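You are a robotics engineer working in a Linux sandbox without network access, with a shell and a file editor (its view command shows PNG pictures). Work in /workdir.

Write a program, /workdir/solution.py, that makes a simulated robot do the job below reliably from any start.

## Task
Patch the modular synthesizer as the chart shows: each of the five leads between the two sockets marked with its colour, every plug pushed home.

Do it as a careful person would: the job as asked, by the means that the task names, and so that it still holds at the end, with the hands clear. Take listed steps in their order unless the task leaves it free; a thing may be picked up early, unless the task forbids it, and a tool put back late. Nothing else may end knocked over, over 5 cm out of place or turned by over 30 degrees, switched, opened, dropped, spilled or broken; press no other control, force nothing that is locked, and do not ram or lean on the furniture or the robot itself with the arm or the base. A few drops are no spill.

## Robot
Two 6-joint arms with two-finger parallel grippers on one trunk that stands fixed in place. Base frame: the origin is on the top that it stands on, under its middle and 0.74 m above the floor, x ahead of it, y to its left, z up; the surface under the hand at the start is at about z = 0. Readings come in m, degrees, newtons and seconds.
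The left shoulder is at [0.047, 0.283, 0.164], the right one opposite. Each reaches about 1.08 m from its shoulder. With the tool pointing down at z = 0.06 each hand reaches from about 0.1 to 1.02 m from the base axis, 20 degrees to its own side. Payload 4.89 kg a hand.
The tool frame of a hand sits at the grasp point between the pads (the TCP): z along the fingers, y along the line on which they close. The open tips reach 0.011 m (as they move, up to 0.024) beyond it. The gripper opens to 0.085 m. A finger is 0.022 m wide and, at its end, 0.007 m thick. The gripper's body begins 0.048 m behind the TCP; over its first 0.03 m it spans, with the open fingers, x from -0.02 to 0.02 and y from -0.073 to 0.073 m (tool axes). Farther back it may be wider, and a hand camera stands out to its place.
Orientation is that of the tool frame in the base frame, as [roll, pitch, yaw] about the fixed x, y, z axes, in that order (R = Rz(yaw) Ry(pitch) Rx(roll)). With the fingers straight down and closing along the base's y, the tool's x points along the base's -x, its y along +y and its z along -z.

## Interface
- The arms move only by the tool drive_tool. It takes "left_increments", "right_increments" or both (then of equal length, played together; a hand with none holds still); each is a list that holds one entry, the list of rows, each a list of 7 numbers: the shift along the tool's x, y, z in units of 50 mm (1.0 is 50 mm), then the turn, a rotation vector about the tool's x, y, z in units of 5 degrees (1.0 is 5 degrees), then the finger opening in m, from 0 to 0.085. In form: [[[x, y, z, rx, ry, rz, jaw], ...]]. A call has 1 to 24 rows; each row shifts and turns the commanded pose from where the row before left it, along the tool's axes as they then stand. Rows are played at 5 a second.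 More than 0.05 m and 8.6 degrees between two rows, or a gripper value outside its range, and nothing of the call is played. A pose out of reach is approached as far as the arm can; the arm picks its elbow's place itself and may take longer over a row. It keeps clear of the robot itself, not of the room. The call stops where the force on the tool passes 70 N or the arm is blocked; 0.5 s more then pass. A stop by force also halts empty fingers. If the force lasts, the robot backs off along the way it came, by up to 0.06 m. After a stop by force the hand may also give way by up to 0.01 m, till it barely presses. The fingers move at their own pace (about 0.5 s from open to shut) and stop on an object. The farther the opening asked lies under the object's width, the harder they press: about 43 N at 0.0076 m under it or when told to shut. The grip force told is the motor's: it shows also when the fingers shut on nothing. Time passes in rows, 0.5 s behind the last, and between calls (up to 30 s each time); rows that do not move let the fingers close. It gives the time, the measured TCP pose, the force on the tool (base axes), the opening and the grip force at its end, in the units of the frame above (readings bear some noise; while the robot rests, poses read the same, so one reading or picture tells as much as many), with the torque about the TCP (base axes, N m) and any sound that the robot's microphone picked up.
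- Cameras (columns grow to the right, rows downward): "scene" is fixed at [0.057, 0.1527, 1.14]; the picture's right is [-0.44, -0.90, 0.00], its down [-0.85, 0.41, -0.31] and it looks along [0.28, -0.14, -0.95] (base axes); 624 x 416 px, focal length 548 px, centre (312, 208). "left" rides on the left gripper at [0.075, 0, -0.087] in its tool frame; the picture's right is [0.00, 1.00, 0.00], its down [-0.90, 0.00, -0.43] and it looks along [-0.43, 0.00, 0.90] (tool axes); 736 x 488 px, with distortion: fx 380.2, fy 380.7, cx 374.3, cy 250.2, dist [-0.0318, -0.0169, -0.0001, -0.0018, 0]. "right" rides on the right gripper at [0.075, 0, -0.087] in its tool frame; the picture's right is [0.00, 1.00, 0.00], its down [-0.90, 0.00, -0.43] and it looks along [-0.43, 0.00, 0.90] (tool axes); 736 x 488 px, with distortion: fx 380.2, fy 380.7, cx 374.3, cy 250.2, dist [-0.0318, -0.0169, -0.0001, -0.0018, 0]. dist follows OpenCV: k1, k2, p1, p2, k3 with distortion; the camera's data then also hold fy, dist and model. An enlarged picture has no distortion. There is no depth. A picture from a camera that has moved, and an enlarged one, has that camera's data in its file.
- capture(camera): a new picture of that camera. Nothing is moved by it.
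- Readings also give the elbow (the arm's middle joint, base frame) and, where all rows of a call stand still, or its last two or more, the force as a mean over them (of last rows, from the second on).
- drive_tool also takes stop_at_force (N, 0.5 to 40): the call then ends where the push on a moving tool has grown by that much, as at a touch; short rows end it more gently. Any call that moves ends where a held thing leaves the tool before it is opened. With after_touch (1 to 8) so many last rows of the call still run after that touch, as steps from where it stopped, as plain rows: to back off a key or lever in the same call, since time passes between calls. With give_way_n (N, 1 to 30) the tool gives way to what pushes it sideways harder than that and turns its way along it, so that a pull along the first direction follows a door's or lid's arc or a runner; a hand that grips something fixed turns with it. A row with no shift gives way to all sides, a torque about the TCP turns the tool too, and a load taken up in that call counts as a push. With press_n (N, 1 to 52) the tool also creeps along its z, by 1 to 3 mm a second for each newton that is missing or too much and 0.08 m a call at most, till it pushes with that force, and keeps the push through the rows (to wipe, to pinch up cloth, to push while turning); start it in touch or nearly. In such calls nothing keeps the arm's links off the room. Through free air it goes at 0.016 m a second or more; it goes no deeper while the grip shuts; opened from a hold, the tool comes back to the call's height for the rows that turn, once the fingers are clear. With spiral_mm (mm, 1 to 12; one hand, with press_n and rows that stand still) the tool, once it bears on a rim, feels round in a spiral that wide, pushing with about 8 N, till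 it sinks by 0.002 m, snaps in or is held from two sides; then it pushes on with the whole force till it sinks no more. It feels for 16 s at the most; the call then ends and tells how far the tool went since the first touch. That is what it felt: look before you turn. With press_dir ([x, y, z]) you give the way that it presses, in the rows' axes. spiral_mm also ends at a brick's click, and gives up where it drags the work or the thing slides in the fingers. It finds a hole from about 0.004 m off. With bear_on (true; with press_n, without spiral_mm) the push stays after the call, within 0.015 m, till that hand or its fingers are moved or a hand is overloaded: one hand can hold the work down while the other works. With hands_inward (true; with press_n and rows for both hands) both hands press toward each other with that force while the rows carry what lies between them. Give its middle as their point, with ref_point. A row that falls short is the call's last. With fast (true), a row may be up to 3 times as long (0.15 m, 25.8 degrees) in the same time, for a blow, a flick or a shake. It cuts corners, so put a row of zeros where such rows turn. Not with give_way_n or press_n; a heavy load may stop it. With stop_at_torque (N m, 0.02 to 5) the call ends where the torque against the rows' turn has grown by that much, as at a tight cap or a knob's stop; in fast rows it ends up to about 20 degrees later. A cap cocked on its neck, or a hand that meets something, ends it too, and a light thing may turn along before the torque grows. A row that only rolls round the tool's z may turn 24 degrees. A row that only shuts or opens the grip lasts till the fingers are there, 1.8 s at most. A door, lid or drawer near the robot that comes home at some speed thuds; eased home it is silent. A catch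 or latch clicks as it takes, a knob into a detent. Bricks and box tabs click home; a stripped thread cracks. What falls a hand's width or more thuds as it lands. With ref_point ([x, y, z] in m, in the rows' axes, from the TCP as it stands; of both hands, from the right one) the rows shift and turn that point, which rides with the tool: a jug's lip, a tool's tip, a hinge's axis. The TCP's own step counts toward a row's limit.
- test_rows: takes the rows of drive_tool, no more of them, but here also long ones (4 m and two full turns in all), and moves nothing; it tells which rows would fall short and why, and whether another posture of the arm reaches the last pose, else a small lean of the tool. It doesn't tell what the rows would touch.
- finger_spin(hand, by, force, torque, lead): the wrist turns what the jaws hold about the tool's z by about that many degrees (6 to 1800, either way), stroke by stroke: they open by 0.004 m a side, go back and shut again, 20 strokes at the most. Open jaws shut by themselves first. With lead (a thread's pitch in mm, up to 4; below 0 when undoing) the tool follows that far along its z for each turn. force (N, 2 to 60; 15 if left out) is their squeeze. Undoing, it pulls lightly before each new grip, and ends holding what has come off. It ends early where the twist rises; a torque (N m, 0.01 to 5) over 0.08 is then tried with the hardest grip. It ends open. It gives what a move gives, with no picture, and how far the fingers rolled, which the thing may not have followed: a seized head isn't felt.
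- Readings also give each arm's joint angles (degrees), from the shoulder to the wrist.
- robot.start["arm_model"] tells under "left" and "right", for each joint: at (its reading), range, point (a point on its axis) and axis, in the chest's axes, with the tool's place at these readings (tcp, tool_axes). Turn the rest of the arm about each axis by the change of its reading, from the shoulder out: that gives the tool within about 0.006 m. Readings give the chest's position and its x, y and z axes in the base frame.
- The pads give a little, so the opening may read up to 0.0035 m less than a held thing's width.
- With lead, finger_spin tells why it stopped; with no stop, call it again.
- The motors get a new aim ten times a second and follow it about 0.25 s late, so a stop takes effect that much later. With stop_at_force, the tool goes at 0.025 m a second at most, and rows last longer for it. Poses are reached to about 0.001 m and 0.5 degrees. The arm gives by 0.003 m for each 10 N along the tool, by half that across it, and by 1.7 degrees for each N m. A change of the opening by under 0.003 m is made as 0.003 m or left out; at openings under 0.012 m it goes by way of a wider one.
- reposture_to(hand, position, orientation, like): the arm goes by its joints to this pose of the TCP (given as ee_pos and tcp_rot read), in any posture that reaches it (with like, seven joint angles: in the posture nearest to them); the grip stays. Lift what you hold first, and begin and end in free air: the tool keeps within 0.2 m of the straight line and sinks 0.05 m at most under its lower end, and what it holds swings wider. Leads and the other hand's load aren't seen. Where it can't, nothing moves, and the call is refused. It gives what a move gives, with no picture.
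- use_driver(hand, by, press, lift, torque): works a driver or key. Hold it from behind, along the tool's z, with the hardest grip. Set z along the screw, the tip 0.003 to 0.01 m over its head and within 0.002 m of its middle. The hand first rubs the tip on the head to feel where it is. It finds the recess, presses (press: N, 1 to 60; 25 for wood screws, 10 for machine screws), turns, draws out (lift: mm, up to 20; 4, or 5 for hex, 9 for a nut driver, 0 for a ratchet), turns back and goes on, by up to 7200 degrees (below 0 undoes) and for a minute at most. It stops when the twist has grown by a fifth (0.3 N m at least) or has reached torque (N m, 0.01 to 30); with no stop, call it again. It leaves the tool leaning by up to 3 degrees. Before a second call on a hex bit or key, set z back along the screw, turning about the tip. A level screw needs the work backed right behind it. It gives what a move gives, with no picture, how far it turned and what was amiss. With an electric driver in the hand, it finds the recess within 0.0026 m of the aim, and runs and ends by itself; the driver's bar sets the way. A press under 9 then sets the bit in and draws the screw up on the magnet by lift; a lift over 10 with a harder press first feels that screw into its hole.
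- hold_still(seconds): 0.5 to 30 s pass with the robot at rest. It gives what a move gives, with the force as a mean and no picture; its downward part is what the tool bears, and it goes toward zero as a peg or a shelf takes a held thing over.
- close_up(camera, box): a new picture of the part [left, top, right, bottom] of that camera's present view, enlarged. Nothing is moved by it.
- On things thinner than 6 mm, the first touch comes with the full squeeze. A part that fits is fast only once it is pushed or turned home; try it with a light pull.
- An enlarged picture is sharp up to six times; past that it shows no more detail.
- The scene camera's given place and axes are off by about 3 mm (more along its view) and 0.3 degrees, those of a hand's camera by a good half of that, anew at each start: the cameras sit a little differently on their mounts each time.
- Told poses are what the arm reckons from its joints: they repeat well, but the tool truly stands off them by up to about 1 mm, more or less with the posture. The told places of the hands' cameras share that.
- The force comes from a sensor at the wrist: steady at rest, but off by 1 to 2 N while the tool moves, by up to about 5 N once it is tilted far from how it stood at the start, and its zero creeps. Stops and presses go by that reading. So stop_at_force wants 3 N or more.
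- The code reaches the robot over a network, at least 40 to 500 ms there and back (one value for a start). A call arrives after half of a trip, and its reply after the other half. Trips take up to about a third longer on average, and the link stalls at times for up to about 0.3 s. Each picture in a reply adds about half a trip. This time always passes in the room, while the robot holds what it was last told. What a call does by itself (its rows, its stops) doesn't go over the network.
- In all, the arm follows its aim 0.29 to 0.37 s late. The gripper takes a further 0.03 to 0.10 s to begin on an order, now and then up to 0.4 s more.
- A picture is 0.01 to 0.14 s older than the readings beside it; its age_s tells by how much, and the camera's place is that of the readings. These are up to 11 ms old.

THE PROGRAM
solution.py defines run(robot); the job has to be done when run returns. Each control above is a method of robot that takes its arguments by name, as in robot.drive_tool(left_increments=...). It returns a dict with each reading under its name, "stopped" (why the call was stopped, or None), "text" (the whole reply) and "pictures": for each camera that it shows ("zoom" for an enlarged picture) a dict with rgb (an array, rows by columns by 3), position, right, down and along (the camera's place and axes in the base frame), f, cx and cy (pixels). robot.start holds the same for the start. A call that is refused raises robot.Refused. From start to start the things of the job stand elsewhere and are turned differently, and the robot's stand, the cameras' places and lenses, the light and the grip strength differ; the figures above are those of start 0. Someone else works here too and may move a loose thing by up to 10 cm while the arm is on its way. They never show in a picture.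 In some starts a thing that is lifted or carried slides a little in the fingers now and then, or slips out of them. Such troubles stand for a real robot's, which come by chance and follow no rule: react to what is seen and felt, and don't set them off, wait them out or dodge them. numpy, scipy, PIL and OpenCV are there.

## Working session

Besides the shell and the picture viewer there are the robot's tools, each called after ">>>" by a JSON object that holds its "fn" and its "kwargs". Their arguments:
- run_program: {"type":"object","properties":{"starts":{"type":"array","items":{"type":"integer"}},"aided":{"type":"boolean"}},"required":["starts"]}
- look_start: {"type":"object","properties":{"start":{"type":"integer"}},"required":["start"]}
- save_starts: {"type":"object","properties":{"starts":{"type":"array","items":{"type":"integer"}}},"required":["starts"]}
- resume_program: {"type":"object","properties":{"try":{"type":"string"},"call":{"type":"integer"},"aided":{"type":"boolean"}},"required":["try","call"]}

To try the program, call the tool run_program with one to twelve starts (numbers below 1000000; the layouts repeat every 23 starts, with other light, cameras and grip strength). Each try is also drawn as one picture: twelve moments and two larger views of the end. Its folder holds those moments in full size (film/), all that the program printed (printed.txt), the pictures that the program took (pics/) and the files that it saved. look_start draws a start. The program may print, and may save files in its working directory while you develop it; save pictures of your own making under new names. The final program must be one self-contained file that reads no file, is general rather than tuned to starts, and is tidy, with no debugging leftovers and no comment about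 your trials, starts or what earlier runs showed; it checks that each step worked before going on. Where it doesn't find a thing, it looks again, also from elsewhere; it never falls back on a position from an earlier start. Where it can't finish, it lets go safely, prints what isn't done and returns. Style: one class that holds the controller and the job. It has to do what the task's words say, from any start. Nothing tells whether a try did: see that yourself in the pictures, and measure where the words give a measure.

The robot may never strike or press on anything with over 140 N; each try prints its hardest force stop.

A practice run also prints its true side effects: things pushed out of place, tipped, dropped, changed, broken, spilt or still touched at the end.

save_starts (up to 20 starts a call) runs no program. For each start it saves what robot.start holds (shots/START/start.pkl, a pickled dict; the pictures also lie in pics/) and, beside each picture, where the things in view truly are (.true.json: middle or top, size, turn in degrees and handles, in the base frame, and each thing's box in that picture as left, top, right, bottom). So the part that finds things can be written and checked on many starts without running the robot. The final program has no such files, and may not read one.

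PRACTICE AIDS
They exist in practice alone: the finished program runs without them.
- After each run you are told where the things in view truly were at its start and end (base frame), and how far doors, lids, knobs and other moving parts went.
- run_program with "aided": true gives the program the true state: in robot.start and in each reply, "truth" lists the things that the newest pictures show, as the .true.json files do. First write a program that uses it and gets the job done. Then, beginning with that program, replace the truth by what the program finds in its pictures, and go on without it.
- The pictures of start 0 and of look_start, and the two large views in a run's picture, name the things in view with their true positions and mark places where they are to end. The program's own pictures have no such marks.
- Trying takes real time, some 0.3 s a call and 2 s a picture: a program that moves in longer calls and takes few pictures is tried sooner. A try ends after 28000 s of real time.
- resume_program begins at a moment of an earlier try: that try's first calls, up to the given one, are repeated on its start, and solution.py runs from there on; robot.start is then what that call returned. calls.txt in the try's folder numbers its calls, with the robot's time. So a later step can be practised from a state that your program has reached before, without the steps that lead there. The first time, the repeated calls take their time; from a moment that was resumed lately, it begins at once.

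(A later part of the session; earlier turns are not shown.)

```bash
cd /workdir; cp -r src dev/src_041; cat src/0_head.py src/1_init.py src/2_arms.py
```

```text
"""Patch a modular synthesizer as its chart shows.

One hand lifts a plug by its pin, the other takes it over by the barrel and pushes it into its socket.
Lengths are in metres, angles in radians and forces in newtons, in the robot's base frame.
"""
import itertools
from types import SimpleNamespace as Record

import cv2
import numpy as np
from scipy.ndimage import gaussian_filter1d, map_coordinates
from scipy.optimize import least_squares
from scipy.spatial.distance import cdist
from scipy.spatial.transform import Rotation

AHEAD, LEFT, UP = np.eye(3)
HANDS = ("left", "right")
OTHER = {"left": "right", "right": "left"}
SIDE = {"left": 1, "right": -1}
HUES = {"red": 0, "yellow": 45, "green": 135, "blue": 223, "purple": 267}

# A plug, measured back from the tip of its pin, and its cable.
PIN_END, BARREL_END, PLUG_END = 0.028, 0.060, 0.072
BARREL_MIDDLE = (PIN_END + BARREL_END) / 2
PIN_RADIUS, BARREL_RADIUS, CABLE_RADIUS = 0.0032, 0.007, 0.002
CABLE_LENGTH = 0.38
BRIGHTNESS = 130  # dim pictures are brightened till their light greys have this level
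EDGE_INSET = 0.5  # pixels by which shading and rounded rims draw the coloured edge in

# The synthesizer's case around its sockets, and the chart's stand.
CASE_HEIGHT, KNOB_BEHIND = 0.058, 0.041
CASE_FRONT, CASE_BACK, CASE_SIDE = 0.026, 0.085, 0.051
CHART_WIDTH, CHART_HEIGHT = 0.42, 0.265

# The gripper, in its tool frame.
JAW_OPEN, FINGERTIP = 0.085, 0.0238
CAMERA = np.array([0.075, 0.0, -0.087])

# How a plug is held for plugging in: by the barrel, leaning so that the cable passes the palm.
BARREL_HOLD = Record(by_pin=False, tip=np.array([0.0139, 0.0, 0.0641]), axis=np.array([np.sin(0.26), 0.0, np.cos(0.26)]))
HOVER = 0.10
PUSH, SNAG = 46, 7

# Where to feel for a socket's hole: the cable tends to swing the tip of a held plug towards the camera.
PIVOT_TO_TIP = 0.05
PROBES = 0.001 * np.array([(1.3, 0), (3.3, 0), (-0.7, 0), (5.3, 0), (2.3, 1.5), (2.3, -1.5), (7.3, 0), (0.3, 1.5),
                           (0.3, -1.5), (-2.7, 0), (4.3, 1.5), (4.3, -1.5), (9.3, 0), (-4.7, 0), (6.3, 1.5), (6.3, -1.5),
                           (11.3, 0), (-1.7, 1.5), (-1.7, -1.5), (-6.7, 0), (13.3, 0)])

# Where a lead that is laid out from a socket may have its free pin: straight on, and to the side that it curls to.
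LANDINGS = np.array([[0.28, 0.0], [0.24, 0.055], [0.195, 0.11]])

# The robot's own post and the gap that moves keep. An arm that comes too near to itself changes its posture.
POLE = Record(middle=0.6 * UP, axes=np.eye(3), half=np.array([0.05, 0.05, 0.6]))
POLE_BEADS = np.array([[0, 0, z, 0.05] for z in np.arange(0, 1, 0.04)])
MARGIN, OWN_MARGIN = 0.012, 0.016

# How far apart a lead's ends may be drawn, and how far its loop reaches.
SPAN = 0.78 * CABLE_LENGTH
LOOP_REACH = 0.9 * CABLE_LENGTH

ROUNDS = 45


def norm(vectors):
    return np.sqrt(np.sum(np.square(vectors), axis=-1))


def unit(vectors):
    return np.asarray(vectors, float) / np.maximum(norm(vectors), 1e-12)[..., None]


def cross(a, b):
    return np.array([a[1] * b[2] - a[2] * b[1], a[2] * b[0] - a[0] * b[2], a[0] * b[1] - a[1] * b[0]])


def level(vector):
    return np.asarray(vector) * [1, 1, 0]


def heading(angle):
    return np.array([np.cos(angle), np.sin(angle), 0.0])


def spin(axis, angle):
    x, y, z = axis
    skew = np.array([[0, -z, y], [z, 0, -x], [-y, x, 0]])
    return np.eye(3) + np.sin(angle) * skew + (1 - np.cos(angle)) * (skew @ skew)


def turn_about(axis, a, b):
    """The angle about the axis that leads from direction a to direction b."""
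    return np.arctan2(axis @ cross(a, b), a @ b - (a @ axis) * (b @ axis))


def angle_between(a, b):
    return np.arccos(np.clip(a @ b, -1, 1))


def turn_between(axes_a, axes_b):
    return np.arccos(np.clip((np.sum(axes_a * axes_b) - 1) / 2, -1, 1))


def frame(z, towards_x):
    """Axes (as columns) with the given z, and x as near to the given direction as can be."""
    z = unit(z)
    x = unit(towards_x - z * (z @ towards_x))
    return np.column_stack([x, cross(z, x), z])


def beads(a, b, radius, gap):
    """Spheres (x, y, z, radius) that fill a rod from a to b."""
    count = int(np.ceil(norm(np.subtract(b, a)) / gap)) + 1
    return np.column_stack([np.linspace(a, b, count), np.full(count, radius)])


def box_distance(box, points):
    excess = np.abs((points - box.middle) @ box.axes) - box.half
    return norm(np.maximum(excess, 0)) + np.minimum(excess.max(axis=-1), 0)


def box_hides(box, eye, points):
    start, step = (eye - box.middle) @ box.axes, (points - eye) @ box.axes + 1e-12
    a, b = (-box.half - start) / step, (box.half - start) / step
    enter, leave = np.minimum(a, b).max(axis=-1), np.maximum(a, b).min(axis=-1)
    return (enter < leave) & (enter < 1) & (leave > 0)


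def segment_distance(a, b, points):
    share = np.clip((points - a) @ (b - a) / max((b - a) @ (b - a), 1e-12), 0, 1)
    return norm(points - a - share[..., None] * (b - a))


def point_on(plug, from_tip):
    return plug.tip - np.multiply.outer(from_tip, plug.axis)


class Patcher:
    """The controller of the two arms, and the job.

    A step that doesn't work out raises RuntimeError; the job then takes stock and tries again.
    """

    def __init__(self, robot):
        self.robot, self.reply = robot, robot.start
        chest = np.array(robot.start["chest position"], float)
        self.arms = {hand: self.build_arm(robot.start["arm_model"][hand], chest) for hand in HANDS}
        self.jaw = {hand: JAW_OPEN for hand in HANDS}
        self.held = {hand: None for hand in HANDS}
        self.mount = {hand: np.zeros(9) for hand in HANDS}
        self.white, self.shapes = {}, {}
        self.case = self.chart = self.sockets = self.patch = None
        self.wall = np.inf
        self.bumps = np.zeros((0, 4))
        self.filled, self.trails, self.proud = {}, {}, {}
        self.snapped, self.pressed = False, set()
        self.curls, self.failures = dict.fromkeys(HUES, 0), dict.fromkeys(HUES, 0)
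        self.loose = {colour: [] for colour in HUES}
        self.random, self.setbacks, self.trouble = np.random.default_rng(0), 0, None

    def ranked(self, options):
        """Options (cost, ...) from the cheapest on; after setbacks chance has a say, so that a retry differs."""
        return sorted(options, key=lambda option: option[0] + 0.15 * min(self.setbacks, 5) * self.random.random())

    # ------------------------------------------------------------------ the arms' geometry

    @staticmethod
    def build_arm(model, chest):
        used = [0, 1, 3, 4, 5, 6]
        arm = Record(at=np.radians(model["at"])[used], limits=np.radians(model["range"])[used],
                     points=np.array(model["point"])[used] + chest, axes=unit(np.array(model["axis"])[used]),
                     tcp=np.array(model["tcp"]) + chest,
                     tool=Rotation.from_matrix(np.array(model["tool_axes"]).T).as_matrix())
        root, shoulder, elbow, forearm_end = arm.points[:4]
        hinge = arm.axes[1]
        arm.hand_length = (arm.tcp - arm.points[4]) @ arm.tool[:, 2]
        wrist = arm.tcp - arm.hand_length * arm.tool[:, 2]
        arm.offset = (wrist - root) @ hinge
        arm.knuckle = (wrist - forearm_end) @ arm.axes[4]
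        arm.upper, arm.fore = (link - hinge * (link @ hinge) for link in (elbow - shoulder, forearm_end - elbow))
        out, bend = hinge * np.sign(arm.offset), wrist - arm.knuckle * arm.axes[4]
        base = level(root) + shoulder[2] * UP
        arm.links = [beads(base - 0.13 * UP, base + 0.02 * UP, 0.078, 0.05),
                     np.vstack([beads(base + 0.05 * out, base + 0.158 * out, 0.066, 0.04),
                                beads(base + 0.138 * out, elbow + 0.131 * out, 0.06, 0.05)]),
                     np.vstack([beads(elbow + 0.02 * out, elbow + 0.14 * out, 0.064, 0.05),
                                beads(elbow, forearm_end, 0.05, 0.045)]),
                     beads(forearm_end - 0.02 * out, bend, 0.05, 0.04),
                     beads(bend - 0.015 * unit(wrist - bend), wrist, 0.05, 0.04)]
        return arm

    def chain(self, hand, joints):
        """How each link is turned and shifted from where the arm's model has it."""
        arm = self.arms[hand]
        turn, shift, links = np.eye(3), np.zeros(3), []
        for axis, point, angle in zip(arm.axes, arm.points, joints - arm.at):
            step = spin(axis, angle)
            shift = shift + turn @ (point - step @ point)
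            turn = turn @ step
            links.append((turn, shift))
        return links

    def posture(self, hand, place, axes):
        """The arm's state for a pose of the tool, with the elbow up as it starts; None if there is none."""
        arm = self.arms[hand]
        hinge = arm.axes[1]
        wrist = place - arm.hand_length * axes[:, 2] - arm.points[0]
        reach = wrist[0] ** 2 + wrist[1] ** 2 - arm.offset ** 2
        if reach < 0.06 ** 2:
            return None
        pan = turn_about(arm.axes[0], np.sqrt(reach) * cross(hinge, UP) + arm.offset * hinge, wrist)
        back = spin(arm.axes[0], -pan)
        tool = back @ axes
        if abs(hinge @ tool[:, 2]) > 0.93:
            return None
        knuckle = unit(cross(hinge, tool[:, 2])) * np.sign(cross(hinge, arm.tool[:, 2]) @ arm.axes[4])
        end = arm.points[0] + back @ wrist - knuckle * arm.knuckle - arm.points[1]
        end -= hinge * (end @ hinge)
        upper, fore = norm(arm.upper), norm(arm.fore)
        cosine = (end @ end - upper ** 2 - fore ** 2) / (2 * upper * fore)
        if not -0.93 < cosine < 0.96:
            return None
        elbow = np.arccos(cosine) - turn_about(hinge, arm.upper, arm.fore)
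        lift = turn_about(hinge, arm.upper + spin(hinge, elbow) @ arm.fore, end)
        pitch = turn_about(hinge, arm.axes[4], knuckle)
        tool = spin(hinge, -pitch) @ tool
        yaw = turn_about(arm.axes[4], arm.tool[:, 2], tool[:, 2])
        roll = turn_about(arm.axes[5], arm.tool[:, 0], spin(arm.axes[4], -yaw) @ tool[:, 0])
        joints = arm.at + [pan, lift, elbow, (pitch - lift - elbow) * np.sign(arm.axes[3] @ hinge), yaw, roll]
        middle = arm.limits.mean(axis=1)
        joints = (joints - middle + np.pi) % (2 * np.pi) - np.pi + middle
        if np.any(joints < arm.limits[:, 0] + 0.04) or np.any(joints > arm.limits[:, 1] - 0.04):
            return None
        return Record(hand=hand, place=np.asarray(place, float), axes=axes, joints=joints)

    def state(self, hand):
        return Record(hand=hand, place=self.reply[hand + "_ee_pos"] + self.mount[hand][6:],
                      axes=Rotation.from_euler("xyz", self.reply[hand + "_tcp_rot"], degrees=True).as_matrix(),
                      joints=np.radians(np.delete(self.reply[hand + "_joint angles"], 2)))

    def width(self, hand):
        return self.reply[hand + "_width"]

    def lost(self, hand):
        return self.held[hand] and self.width(hand) < 0.002

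    def force(self, hand):
        return np.array(self.reply[hand + "_ft_force"], float)

    @staticmethod
    def finger_root(width):
        """Where a finger is hinged to its linkage at an opening: y and z in the tool frame."""
        y = 0.0075 + width / 2
        return y, np.sqrt(0.0575 ** 2 - (y - 0.0132) ** 2) - 0.0776

    def finger_boxes(self, hand):
        state, width = self.state(hand), self.width(hand)
        y, z = self.finger_root(width)
        parts = [((0, sign * (width / 2 + 0.0045), z + 0.026), (0.011, 0.004, 0.019)) for sign in (1, -1)]
        parts += [((0, sign * (y + 0.008), z + 0.004), (0.014, 0.012, 0.016)) for sign in (1, -1)]
        parts += [((0, sign * (y / 2 + 0.036), z / 2 - 0.037), (0.016, 0.034 - y / 2, 0.03)) for sign in (1, -1)]
        parts += [((0, 0, -0.16), (0.036, 0.04, 0.09))]
        return [Record(middle=state.place + state.axes @ middle, axes=state.axes, half=np.array(half))
                for middle, half in parts]

    def hand_spheres(self, width):
        """Spheres that fill a hand with its camera, in the tool frame."""
        width = round(width, 3)
        if width not in self.shapes:
            y, z = self.finger_root(width)
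            crank = 0.8 * (1 - width / JAW_OPEN) - 0.13
            knuckle = np.array([0, 0.0306 + 0.0318 * np.cos(crank), 0.0318 * np.sin(crank) - 0.0836])
            parts = [beads((0, y + 0.013, z - 0.005), knuckle, 0.015, 0.018)]
            for x in (-1, 1):
                pad = (0.0065 * x, width / 2 + 0.004)
                parts += [beads((*pad, z + 0.040), (*pad, z + 0.010), 0.0045, 0.008),
                          beads((0.0105 * x, width / 2, z + 0.044), (0.0105 * x, width / 2 + 0.007, z + 0.044), 0, 1),
                          beads((0.004 * x, y + 0.002, z + 0.014), (0.004 * x, y + 0.006, z), 0.010, 0.02),
                          beads((0.011 * x, y, z - 0.002), (0.011 * x, 0.013, -0.07), 0.009, 0.02)]
            finger = np.vstack(parts)
            self.shapes[width] = np.vstack([finger, finger * [1, -1, 1, 1],
                                            beads((0, 0, -0.098), (0, 0, -0.262), 0.046, 0.033),
                                            beads(CAMERA + [0.003, 0, -0.008], (0.05, 0, -0.125), 0.024, 0.025),
                                            beads((-0.042, 0, -0.09), (-0.042, 0, -0.115), 0.024, 0.025)])
        return self.shapes[width]

    def spheres(self, state, width=None):
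        """An arm as spheres in the room: those of its links, and those of its hand."""
        if not hasattr(state, "links"):
            state.links = [np.column_stack([link[:, :3] @ turn.T + shift, link[:, 3]])
                           for link, (turn, shift) in zip(self.arms[state.hand].links,
                                                          self.chain(state.hand, state.joints))]
        shape = self.hand_spheres(self.width(state.hand) if width is None else width)
        return state.links, np.column_stack([shape[:, :3] @ state.axes.T + state.place, shape[:, 3]])
```

```bash
cd /workdir; cat src/3_motion.py src/5_looking.py
```

```text
    # ------------------------------------------------------------------ clearance

    def room_gap(self, spheres, skip=None):
        """The least gap between spheres and the room, with the plugs that stand in sockets other than this one."""
        points = spheres[:, :3]
        gaps = [points[:, 2], self.wall - points[:, 0]]
        gaps += [box_distance(box, points) for box in (POLE, self.case, self.chart) if box]
        standing = [beads(self.sockets[index], self.sockets[index] + 0.045 * UP, 0.009, 0.009)
                    for index in self.filled if index != skip]
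        return min((np.min(gaps, axis=0) - spheres[:, 3]).min(), self.gap(spheres, np.vstack([self.bumps] + standing)))

    def cable_gap(self, spheres):
        """The least gap between spheres and the space that the cables take over the panel."""
        if not self.filled:
            return np.inf
        space = Record(middle=self.case.middle, axes=self.case.axes, half=self.case.half + 0.075 * UP)
        return (box_distance(space, spheres[:, :3]) - spheres[:, 3]).min()

    def own_gap(self, state):
        """The least gap of an arm to itself, with its fingers open."""
        links, palm = self.spheres(state, JAW_OPEN)
        return min(self.gap(np.vstack([*links[3:], palm]), np.vstack(links[:2])) - 0.008,
                   self.gap(palm[palm[:, 3] < 0.04], links[2]), self.gap(links[1], POLE_BEADS))

    @staticmethod
    def gap(a, b):
        return (cdist(a[:, :3], b[:, :3]) - a[:, 3:] - b[:, 3]).min() if len(a) and len(b) else np.inf

    def gaps(self, states, others=None, widths=None, roomy=False, skip=None):
        """The gaps of arms in these states to each other, themselves and the room; if roomy, for cables and plugs too."""
        everyone = {hand: self.state(hand) for hand in HANDS if hand not in states} | (others or {}) | states
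        bodies = {hand: self.spheres(state, (widths or {}).get(hand)) for hand, state in everyone.items()}
        (links_a, palm_a), (links_b, palm_b) = bodies.values()
        gaps = [min(self.gap(palm_a, palm_b), self.gap(np.vstack([*links_a, palm_a]), np.vstack(links_b)) - 0.02,
                    self.gap(np.vstack(links_a), palm_b) - 0.02)]
        for hand, state in states.items():
            links, palm = bodies[hand]
            body = np.vstack([*links[2:], palm])
            gaps += [self.own_gap(state) - OWN_MARGIN, self.room_gap(body, skip)]
            if roomy:
                gaps.append(self.cable_gap(body))
            if roomy and self.held[hand]:
                plug = self.plug_spheres(self.plug_in(state))
                gaps += [self.room_gap(plug, skip), self.cable_gap(plug)]
        return np.array(gaps)

    def clearance(self, *arguments, **options):
        return self.gaps(*arguments, **options).min()

    @staticmethod
    def plug_spheres(plug):
        return np.vstack([beads(point_on(plug, PIN_RADIUS), point_on(plug, PIN_END), PIN_RADIUS, 0.005),
                          beads(point_on(plug, PIN_END + 0.003), point_on(plug, PLUG_END), BARREL_RADIUS, 0.008)])

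    def plug_in(self, state):
        """Where the plug that a hand holds is, with the hand in this state."""
        hold = self.held[state.hand]
        return Record(tip=state.place + state.axes @ hold.tip, axis=state.axes @ hold.axis)

    def span(self, states):
        """How far apart the ends of the lead in hand are, where both are fast."""
        holders = [hand for hand in HANDS if self.held[hand]]
        ends = [point_on(self.plug_in(states.get(hand) or self.state(hand)), PLUG_END) for hand in holders]
        ends += [self.sockets[index] + (PLUG_END - PIN_END) * UP for index, colour in self.filled.items()
                 if holders and colour == self.held[holders[0]].colour]
        return norm(ends[0] - ends[1]) if len(ends) == 2 else 0.0

    def loop_depth(self, spheres):
        """How deep spheres are within the reach of the finished leads' loops."""
        loops = [self.sockets[self.patch[colour]] + (PLUG_END - PIN_END) * UP
                 for colour in set(self.filled.values()) if not self.missing(colour)]
        return np.max([(LOOP_REACH - cdist(spheres[:, :3], ends).sum(axis=1)) / 2 + spheres[:, 3] for ends in loops],
                      initial=0)

    def may_catch(self, states):
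        return any((self.held[hand] and self.filled) or self.loop_depth(self.spheres(state)[1]) > 0
                   for hand, state in states.items())

    def exposure(self, way):
        """How much a way sweeps the hands sideways through the loops."""
        return sum(self.loop_depth(self.spheres(b[hand])[1])
                   * (norm(level(b[hand].place - a[hand].place)) + 0.08 * turn_between(a[hand].axes, b[hand].axes))
                   for a, b in zip(way, way[1:]) for hand in a)

    # ------------------------------------------------------------------ motion

    def turning(self, start, goal):
        """The tool's axes on the way between two states, by the share of the way; big turns follow the joints."""
        if np.abs(goal.joints - start.joints).max() < 1.0:
            vector = Rotation.from_matrix(start.axes.T @ goal.axes).as_rotvec()
            return lambda share: start.axes @ spin(unit(vector), share * norm(vector))
        tool = self.arms[start.hand].tool
        return lambda share: self.chain(start.hand, start.joints + share * (goal.joints - start.joints))[-1][0] @ tool

    def leg(self, starts, goals, step=0.04):
        """The states, row by row, of a straight move that eases in and out; None if an arm can't follow it."""
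        turnings = {hand: self.turning(starts[hand], goal) for hand, goal in goals.items()}
        rows = 0.0
        for hand, goal in goals.items():
            samples = [turnings[hand](share) for share in np.linspace(0, 1, 7)]
            turn = 6 * max(turn_between(a, b) for a, b in zip(samples, samples[1:]))
            rows = max(rows, norm(goal.place - starts[hand].place) / step, turn / np.radians(7.5))
        count = int(np.ceil(rows)) + 2
        speeds = np.minimum(1, np.minimum(np.arange(count) + 0.5, count - np.arange(count) - 0.5) / 2)
        way, last = [], starts
        for share in np.cumsum(speeds)[:-1] / speeds.sum():
            way.append({hand: self.posture(hand, starts[hand].place + share * (goal.place - starts[hand].place),
                                           turnings[hand](share)) for hand, goal in goals.items()})
            if not all(way[-1].values()):
                return None
        for states in way + [goals]:
            if any(np.abs(states[hand].joints - last[hand].joints).max() > 0.6 for hand in goals):
                return None
            last = states
        return way + [goals]

    def route(self, goals, widths=None, detours=25):
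        """Legs that lead to the goals clear of everything and without straining the lead; None if none is found."""
        starts = {hand: self.state(hand) for hand in goals}
        others = {hand: self.state(hand) for hand in HANDS if hand not in goals}
        widths = {hand: max(self.width(hand), (widths or {}).get(hand, 0)) for hand in goals}
        at_ends = [self.gaps(states, others, widths, True) for states in (starts, goals)]
        margins = np.minimum(MARGIN, np.min(at_ends, axis=0) - 0.002)
        slack = max(SPAN, self.span(starts), self.span(goals)) + 0.005

        def raised(states, by):
            return [{hand: self.shifted(state, by * UP) for hand, state in states.items()}] if by else []

        def aside(scatter):
            share = self.random.uniform(0.2, 0.8)
            return {hand: self.posture(hand, starts[hand].place + share * (goal.place - starts[hand].place)
                                       + self.random.normal(0, scatter, 3) + scatter * UP,
                                       self.turning(starts[hand], goal)(self.random.uniform()))
                    for hand, goal in goals.items()}

        def laid(stops):
            if all(all(stop.values()) for stop in stops):
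                legs = [self.leg(a, b) for a, b in zip([starts] + stops, stops + [goals])]
                if all(legs) and all(self.span(states) <= slack for way in legs for states in way):
                    return legs
            return None

        rises = (0, 0.04, 0.09, 0.15) if self.filled else (0, 0.09)
        plans = [(up + down, laid(raised(starts, up) + raised(goals, down))) for up in rises for down in rises]
        plans = self.ranked([(rise + 300 * self.exposure(sum(legs, [starts])), legs) for rise, legs in plans if legs])
        for legs in itertools.chain((legs for _, legs in plans),
                                    (laid([aside(0.05 + 0.1 * i / detours)]) for i in range(detours))):
            if legs and all(all(self.gaps(states, others, widths, True) >= margins) for way in legs for states in way):
                return legs
        return None

    def drive(self, rows, **options):
        """Play rows for one hand or both; tells why the call stopped, if it did."""
        self.reply = self.robot.drive_tool(**{hand + "_increments": [[[float(value) for value in row] for row in part]]
                                              for hand, part in rows.items()}, **options)
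        self.log("STOP", self.reply["stopped"]) if self.reply["stopped"] else None  #D
        self.snapped |= "snap" in self.reply["text"]
        return self.reply["stopped"]

    def play(self, way, **options):
        rows = {}
        for hand in way[0]:
            states = [self.state(hand)] + [states[hand] for states in way]
            rows[hand] = [[*a.axes.T @ (b.place - a.place) / 0.05,
                           *Rotation.from_matrix(a.axes.T @ b.axes).as_rotvec(degrees=True) / 5, self.jaw[hand]]
                          for a, b in zip(states, states[1:])]
        return self.drive(rows, **options)

    def off_by(self, goals):
        return max(norm(self.state(hand).place - goal.place) + 0.1 * turn_between(self.state(hand).axes, goal.axes)
                   for hand, goal in goals.items())

    def follow(self, way):
        """Go along a way, and tell whether the arm got there; where a cable may catch, go back at the first pull."""
        gone = [{hand: self.state(hand) for hand in way[0]}]
        for wary, part in itertools.groupby(way, self.may_catch):
            part = list(part)
            for rows in (part[first:first + 24] for first in range(0, len(part), 24)):
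                stopped = self.play(rows, **({"stop_at_force": SNAG} if wary else {}))
                gone += rows
                if any(map(self.lost, HANDS)):
                    raise RuntimeError("a plug has slipped from the fingers")
                if stopped:
                    self.log("SNAG", [(h, self.force(h), self.state(h).place * 1000) for h in way[0]])  #D
                    self.scene()  #D
                    here = int(np.argmin([self.off_by(states) for states in gone]))
                    self.play(gone[max(here - 2, 0):here + 1][::-1], stop_at_force=3 * SNAG)
                    raise RuntimeError("a move met with resistance")
                if 0.004 < self.off_by(rows[-1]) < 0.015:
                    self.play(rows[-1:], stop_at_force=SNAG)
                if self.off_by(rows[-1]) > 0.008:
                    self.log("SHORT", self.off_by(rows[-1]), self.reply["text"][-300:])  #D
                    return False
        for hand, goal in way[-1].items():  #D
            self.log("  at", hand, self.state(hand).place * 1000, "err", (self.state(hand).place - goal.place) * 1000, np.degrees(turn_between(self.state(hand).axes, goal.axes)), "F", self.force(hand), "w", self.width(hand), "j", np.degrees(self.state(hand).joints).round(), "D %.0f" % (1000 * self.loop_depth(self.spheres(goal)[1])))  #D
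        return True

    def travel(self, options, widths=None):
        """Go to the first option that has a route; each has its goals for one hand or both. Gives that option."""
        for option in itertools.islice(options, 12):
            legs = self.route(option.goals, widths)
            if legs:
                self.jaw.update(widths or {})
                if all(self.follow(way) for way in legs):
                    return option
        raise RuntimeError("no free way was found")

    def glide(self, goal, step=0.025):
        """A short straight move whose way has been checked before."""
        way = goal and self.leg({goal.hand: self.state(goal.hand)}, {goal.hand: goal}, step)
        if not way or not self.follow(way):
            raise RuntimeError("a straight move is out of reach")

    def shifted(self, state, shift):
        return self.posture(state.hand, state.place + shift, state.axes)

    def nudge(self, hand, shift, step=0.004, **options):
        """Shift the commanded pose, whatever the arm has given way by; tells whether the call stopped."""
        count = int(np.clip(np.ceil(norm(shift) / step), 1, 24))
        return self.drive({hand: [[*shift @ self.state(hand).axes / 0.05 / count, 0, 0, 0, self.jaw[hand]]] * count},
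                          **options)

    def set_jaw(self, hand, width):
        self.jaw[hand] = width
        self.nudge(hand, np.zeros(3))
        self.log("  jaw", hand, width, self.width(hand), self.reply[hand + "_finger_force"], self.force(hand))  #D

    def reachable(self, hand, poses, width=None, margin=MARGIN):
        """Options for travel out of (cost, place, axes): those that are free, the cheapest and nearest first."""
        now = self.state(hand)
        states = [(cost, self.posture(hand, place, axes)) for cost, place, axes in poses]
        states = [(cost + 0.15 * np.abs(state.joints - now.joints).max()
                   + 15 * self.loop_depth(self.spheres(state, width)[1]), state) for cost, state in states if state]
        for _, state in self.ranked(states):
            if self.span({hand: state}) <= SPAN and self.clearance({hand: state}, None, {hand: width}, True) >= margin:
                yield Record(goals={hand: state})

    def parked(self, hand):
        side = SIDE[hand] * LEFT
        return self.posture(hand, 0.36 * AHEAD + 0.54 * side + 0.36 * UP, frame(-UP, -side))

    def park(self, hand):
        side, spot = SIDE[hand] * LEFT, self.parked(hand).place
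        if norm(self.state(hand).place - spot) > 0.02:
            poses = [(norm(shift) * 5 + 0.2 * abs(yaw), spot + shift, frame(-UP, spin(UP, yaw) @ -side))
                     for shift in (0 * UP, 0.1 * UP, -0.1 * side) for yaw in np.radians([0, -45, 45, -90, 90])]
            self.travel(self.reachable(hand, poses, JAW_OPEN), {hand: JAW_OPEN})

    # ------------------------------------------------------------------ looking

    def snap_from(self, hand, place, axes):
        """A view from this pose, or from the nearest one that is free."""
        shifts = [np.array(shift) for shift in itertools.product((0, -0.03, -0.06), (0, -0.03, 0.03), (0, 0.04))]
        poses = [(10 * norm(shift), place + shift, axes) for shift in shifts]
        self.travel(self.reachable(hand, poses, JAW_OPEN), {hand: JAW_OPEN})
        return self.snap(hand)

    def in_sight(self, state, target):
        eye = state.place + state.axes @ CAMERA
        links, palm = self.spheres(self.state(OTHER[state.hand]))
        body = np.vstack([*links, palm, *self.spheres(state)[0][:3]])
        return (np.all(segment_distance(eye, target, body[:, :3]) > body[:, 3] + 0.005)
                and not any(box_hides(box, eye, target) for box in (self.case, self.chart, POLE) if box))

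    def stereo(self, hand, target, facing, distance, slant=0.0):
        """Two views of a place from side by side, if possible with the camera on the facing side of the hand."""
        poses = []
        for yaw, lean, farther in itertools.product(np.radians(np.arange(0, 360, 20)), (0, 0.3, -0.3, 0.55), (0, 0.07)):
            side = heading(yaw)
            axes = frame(-UP * np.cos(lean) - side * np.sin(lean), side)
            poses.append((0.3 * angle_between(side, unit(level(facing))) + abs(lean - slant) + 5 * farther,
                          target - axes[:, 2] * (distance + farther) - axes[:, 1] * 0.2 * distance, axes))

        def options():
            for option in self.reachable(hand, poses, JAW_OPEN):
                first = option.goals[hand]
                option.second = self.shifted(first, first.axes[:, 1] * 0.4 * distance)
                if (option.second and np.abs(option.second.joints - first.joints).max() < 0.8
                        and self.clearance({hand: option.second}, None, {hand: JAW_OPEN}, True) >= MARGIN
                        and self.in_sight(first, target) and self.in_sight(option.second, target)):
                    yield option

        second = self.travel(options(), {hand: JAW_OPEN}).second
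        views = [self.snap(hand)]
        self.glide(second, step=0.04)
        return views + [self.snap(hand)]

    def free_plugs(self, views, colour):
        """The plugs of a colour in the views that are neither in a socket nor in a hand."""
        plugs = self.find_plugs(views, colour)
        for plug, index in itertools.product(plugs, set(self.missing(colour)) & set(self.trails)):
            offset = plug.tip - self.sockets[index]
            if plug.axis[2] < -0.95 and norm(level(offset)) < 0.006 and offset[2] < 0:
                self.filled[index], self.proud[index] = colour, max(offset[2] + PIN_END, 0)
        taken = [self.sockets[index] + (0.016 + self.proud.get(index, 0)) * UP
                 for index, name in self.filled.items() if name == colour]
        taken += [point_on(self.plug_in(self.state(hand)), BARREL_MIDDLE) for hand in HANDS if self.held[hand]]
        plugs = [plug for plug in plugs if all(norm(point_on(plug, BARREL_MIDDLE) - point) > 0.02 for point in taken)]
        return [self.rest(views, colour, plug) for plug in plugs[:2]]

    def note_plugs(self, views):
        for colour in HUES:
            if self.missing(colour):
                plugs = self.free_plugs(views, colour)
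                unseen = [old for old in self.loose[colour]
                          if not all(self.visible(view, point_on(old, BARREL_MIDDLE)) for view in views)]
                self.loose[colour] = (plugs + unseen)[:2]

    def survey(self):
        """Measure the panel with both cameras, read the chart and note where the leads lie."""
        down = frame(-UP, -AHEAD)
        panel_views, chart_views = [], []
        self.park("right")
        for hand in HANDS:
            side = SIDE[hand] * LEFT
            for spot in ((0.33, 0), (0.3, 0.2), (0.3, -0.2), (0.42, 0), (0.22, 0)):
                view = self.snap_from(hand, np.array([*spot, 0.33]), down)
                rings = self.on_plane(view, self.find_rings(view, CASE_HEIGHT), CASE_HEIGHT * UP)
                if len(rings) >= 2 * len(HUES):
                    break
            else:
                raise RuntimeError("the synthesizer's sockets were not found")
            middle = np.median(rings, axis=0)
            panel_views += [view, self.snap_from(hand, middle + 0.03 * side + 0.2 * UP, frame(-UP, side)),
                            self.snap_from(hand, middle + 0.04 * AHEAD + 0.15 * UP, frame(-UP - 0.45 * AHEAD, -AHEAD)),
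                            self.snap_from(hand, middle - 0.03 * side + 0.2 * UP, frame(-UP, -side))]
            chart_views.append(self.snap_from(hand, middle * LEFT + 0.06 * side + [0.4, 0, 0.35],
                                              frame(0.7 * AHEAD - UP, -AHEAD)))
            if hand == "left":
                self.park(hand)
        if not self.measure_panel(panel_views):
            raise RuntimeError("the synthesizer's sockets could not be measured")
        for view in chart_views:
            self.mount_view(view, self.mount[view.hand])
        others = itertools.product((0.33, 0.42), (0, 0.1, -0.1), (0.5, 0.9))
        while not self.read_chart(chart_views):
            x, y, lean = next(others, (None, None, None))
            if x is None:
                raise RuntimeError("the chart could not be read")
            chart_views = [self.snap_from("right", np.array([x, y + shift, 0.36]), frame(lean * AHEAD - UP, -AHEAD))
                           for shift in (-0.05, 0.05)]
        self.log("patch", self.patch, "wall", self.wall, self.sockets.T * 1000)  #D
        for hand in ("right", "left"):
            side = SIDE[hand] * LEFT
            self.note_plugs(self.stereo(hand, level(self.case.middle) + 0.28 * side, side, 0.33))
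            self.park(hand)
        self.log("loose", {c: [(p.tip * 1000).round() for p in ps] for c, ps in self.loose.items()})  #D

    def hand_for(self, place):
        return "left" if place[1] > self.case.middle[1] else "right"

    def missing(self, colour):
        return [index for index in self.patch[colour] if index not in self.filled]

    def unfinished(self, colour):
        return any(index not in self.filled or index in self.proud for index in self.patch[colour])
```

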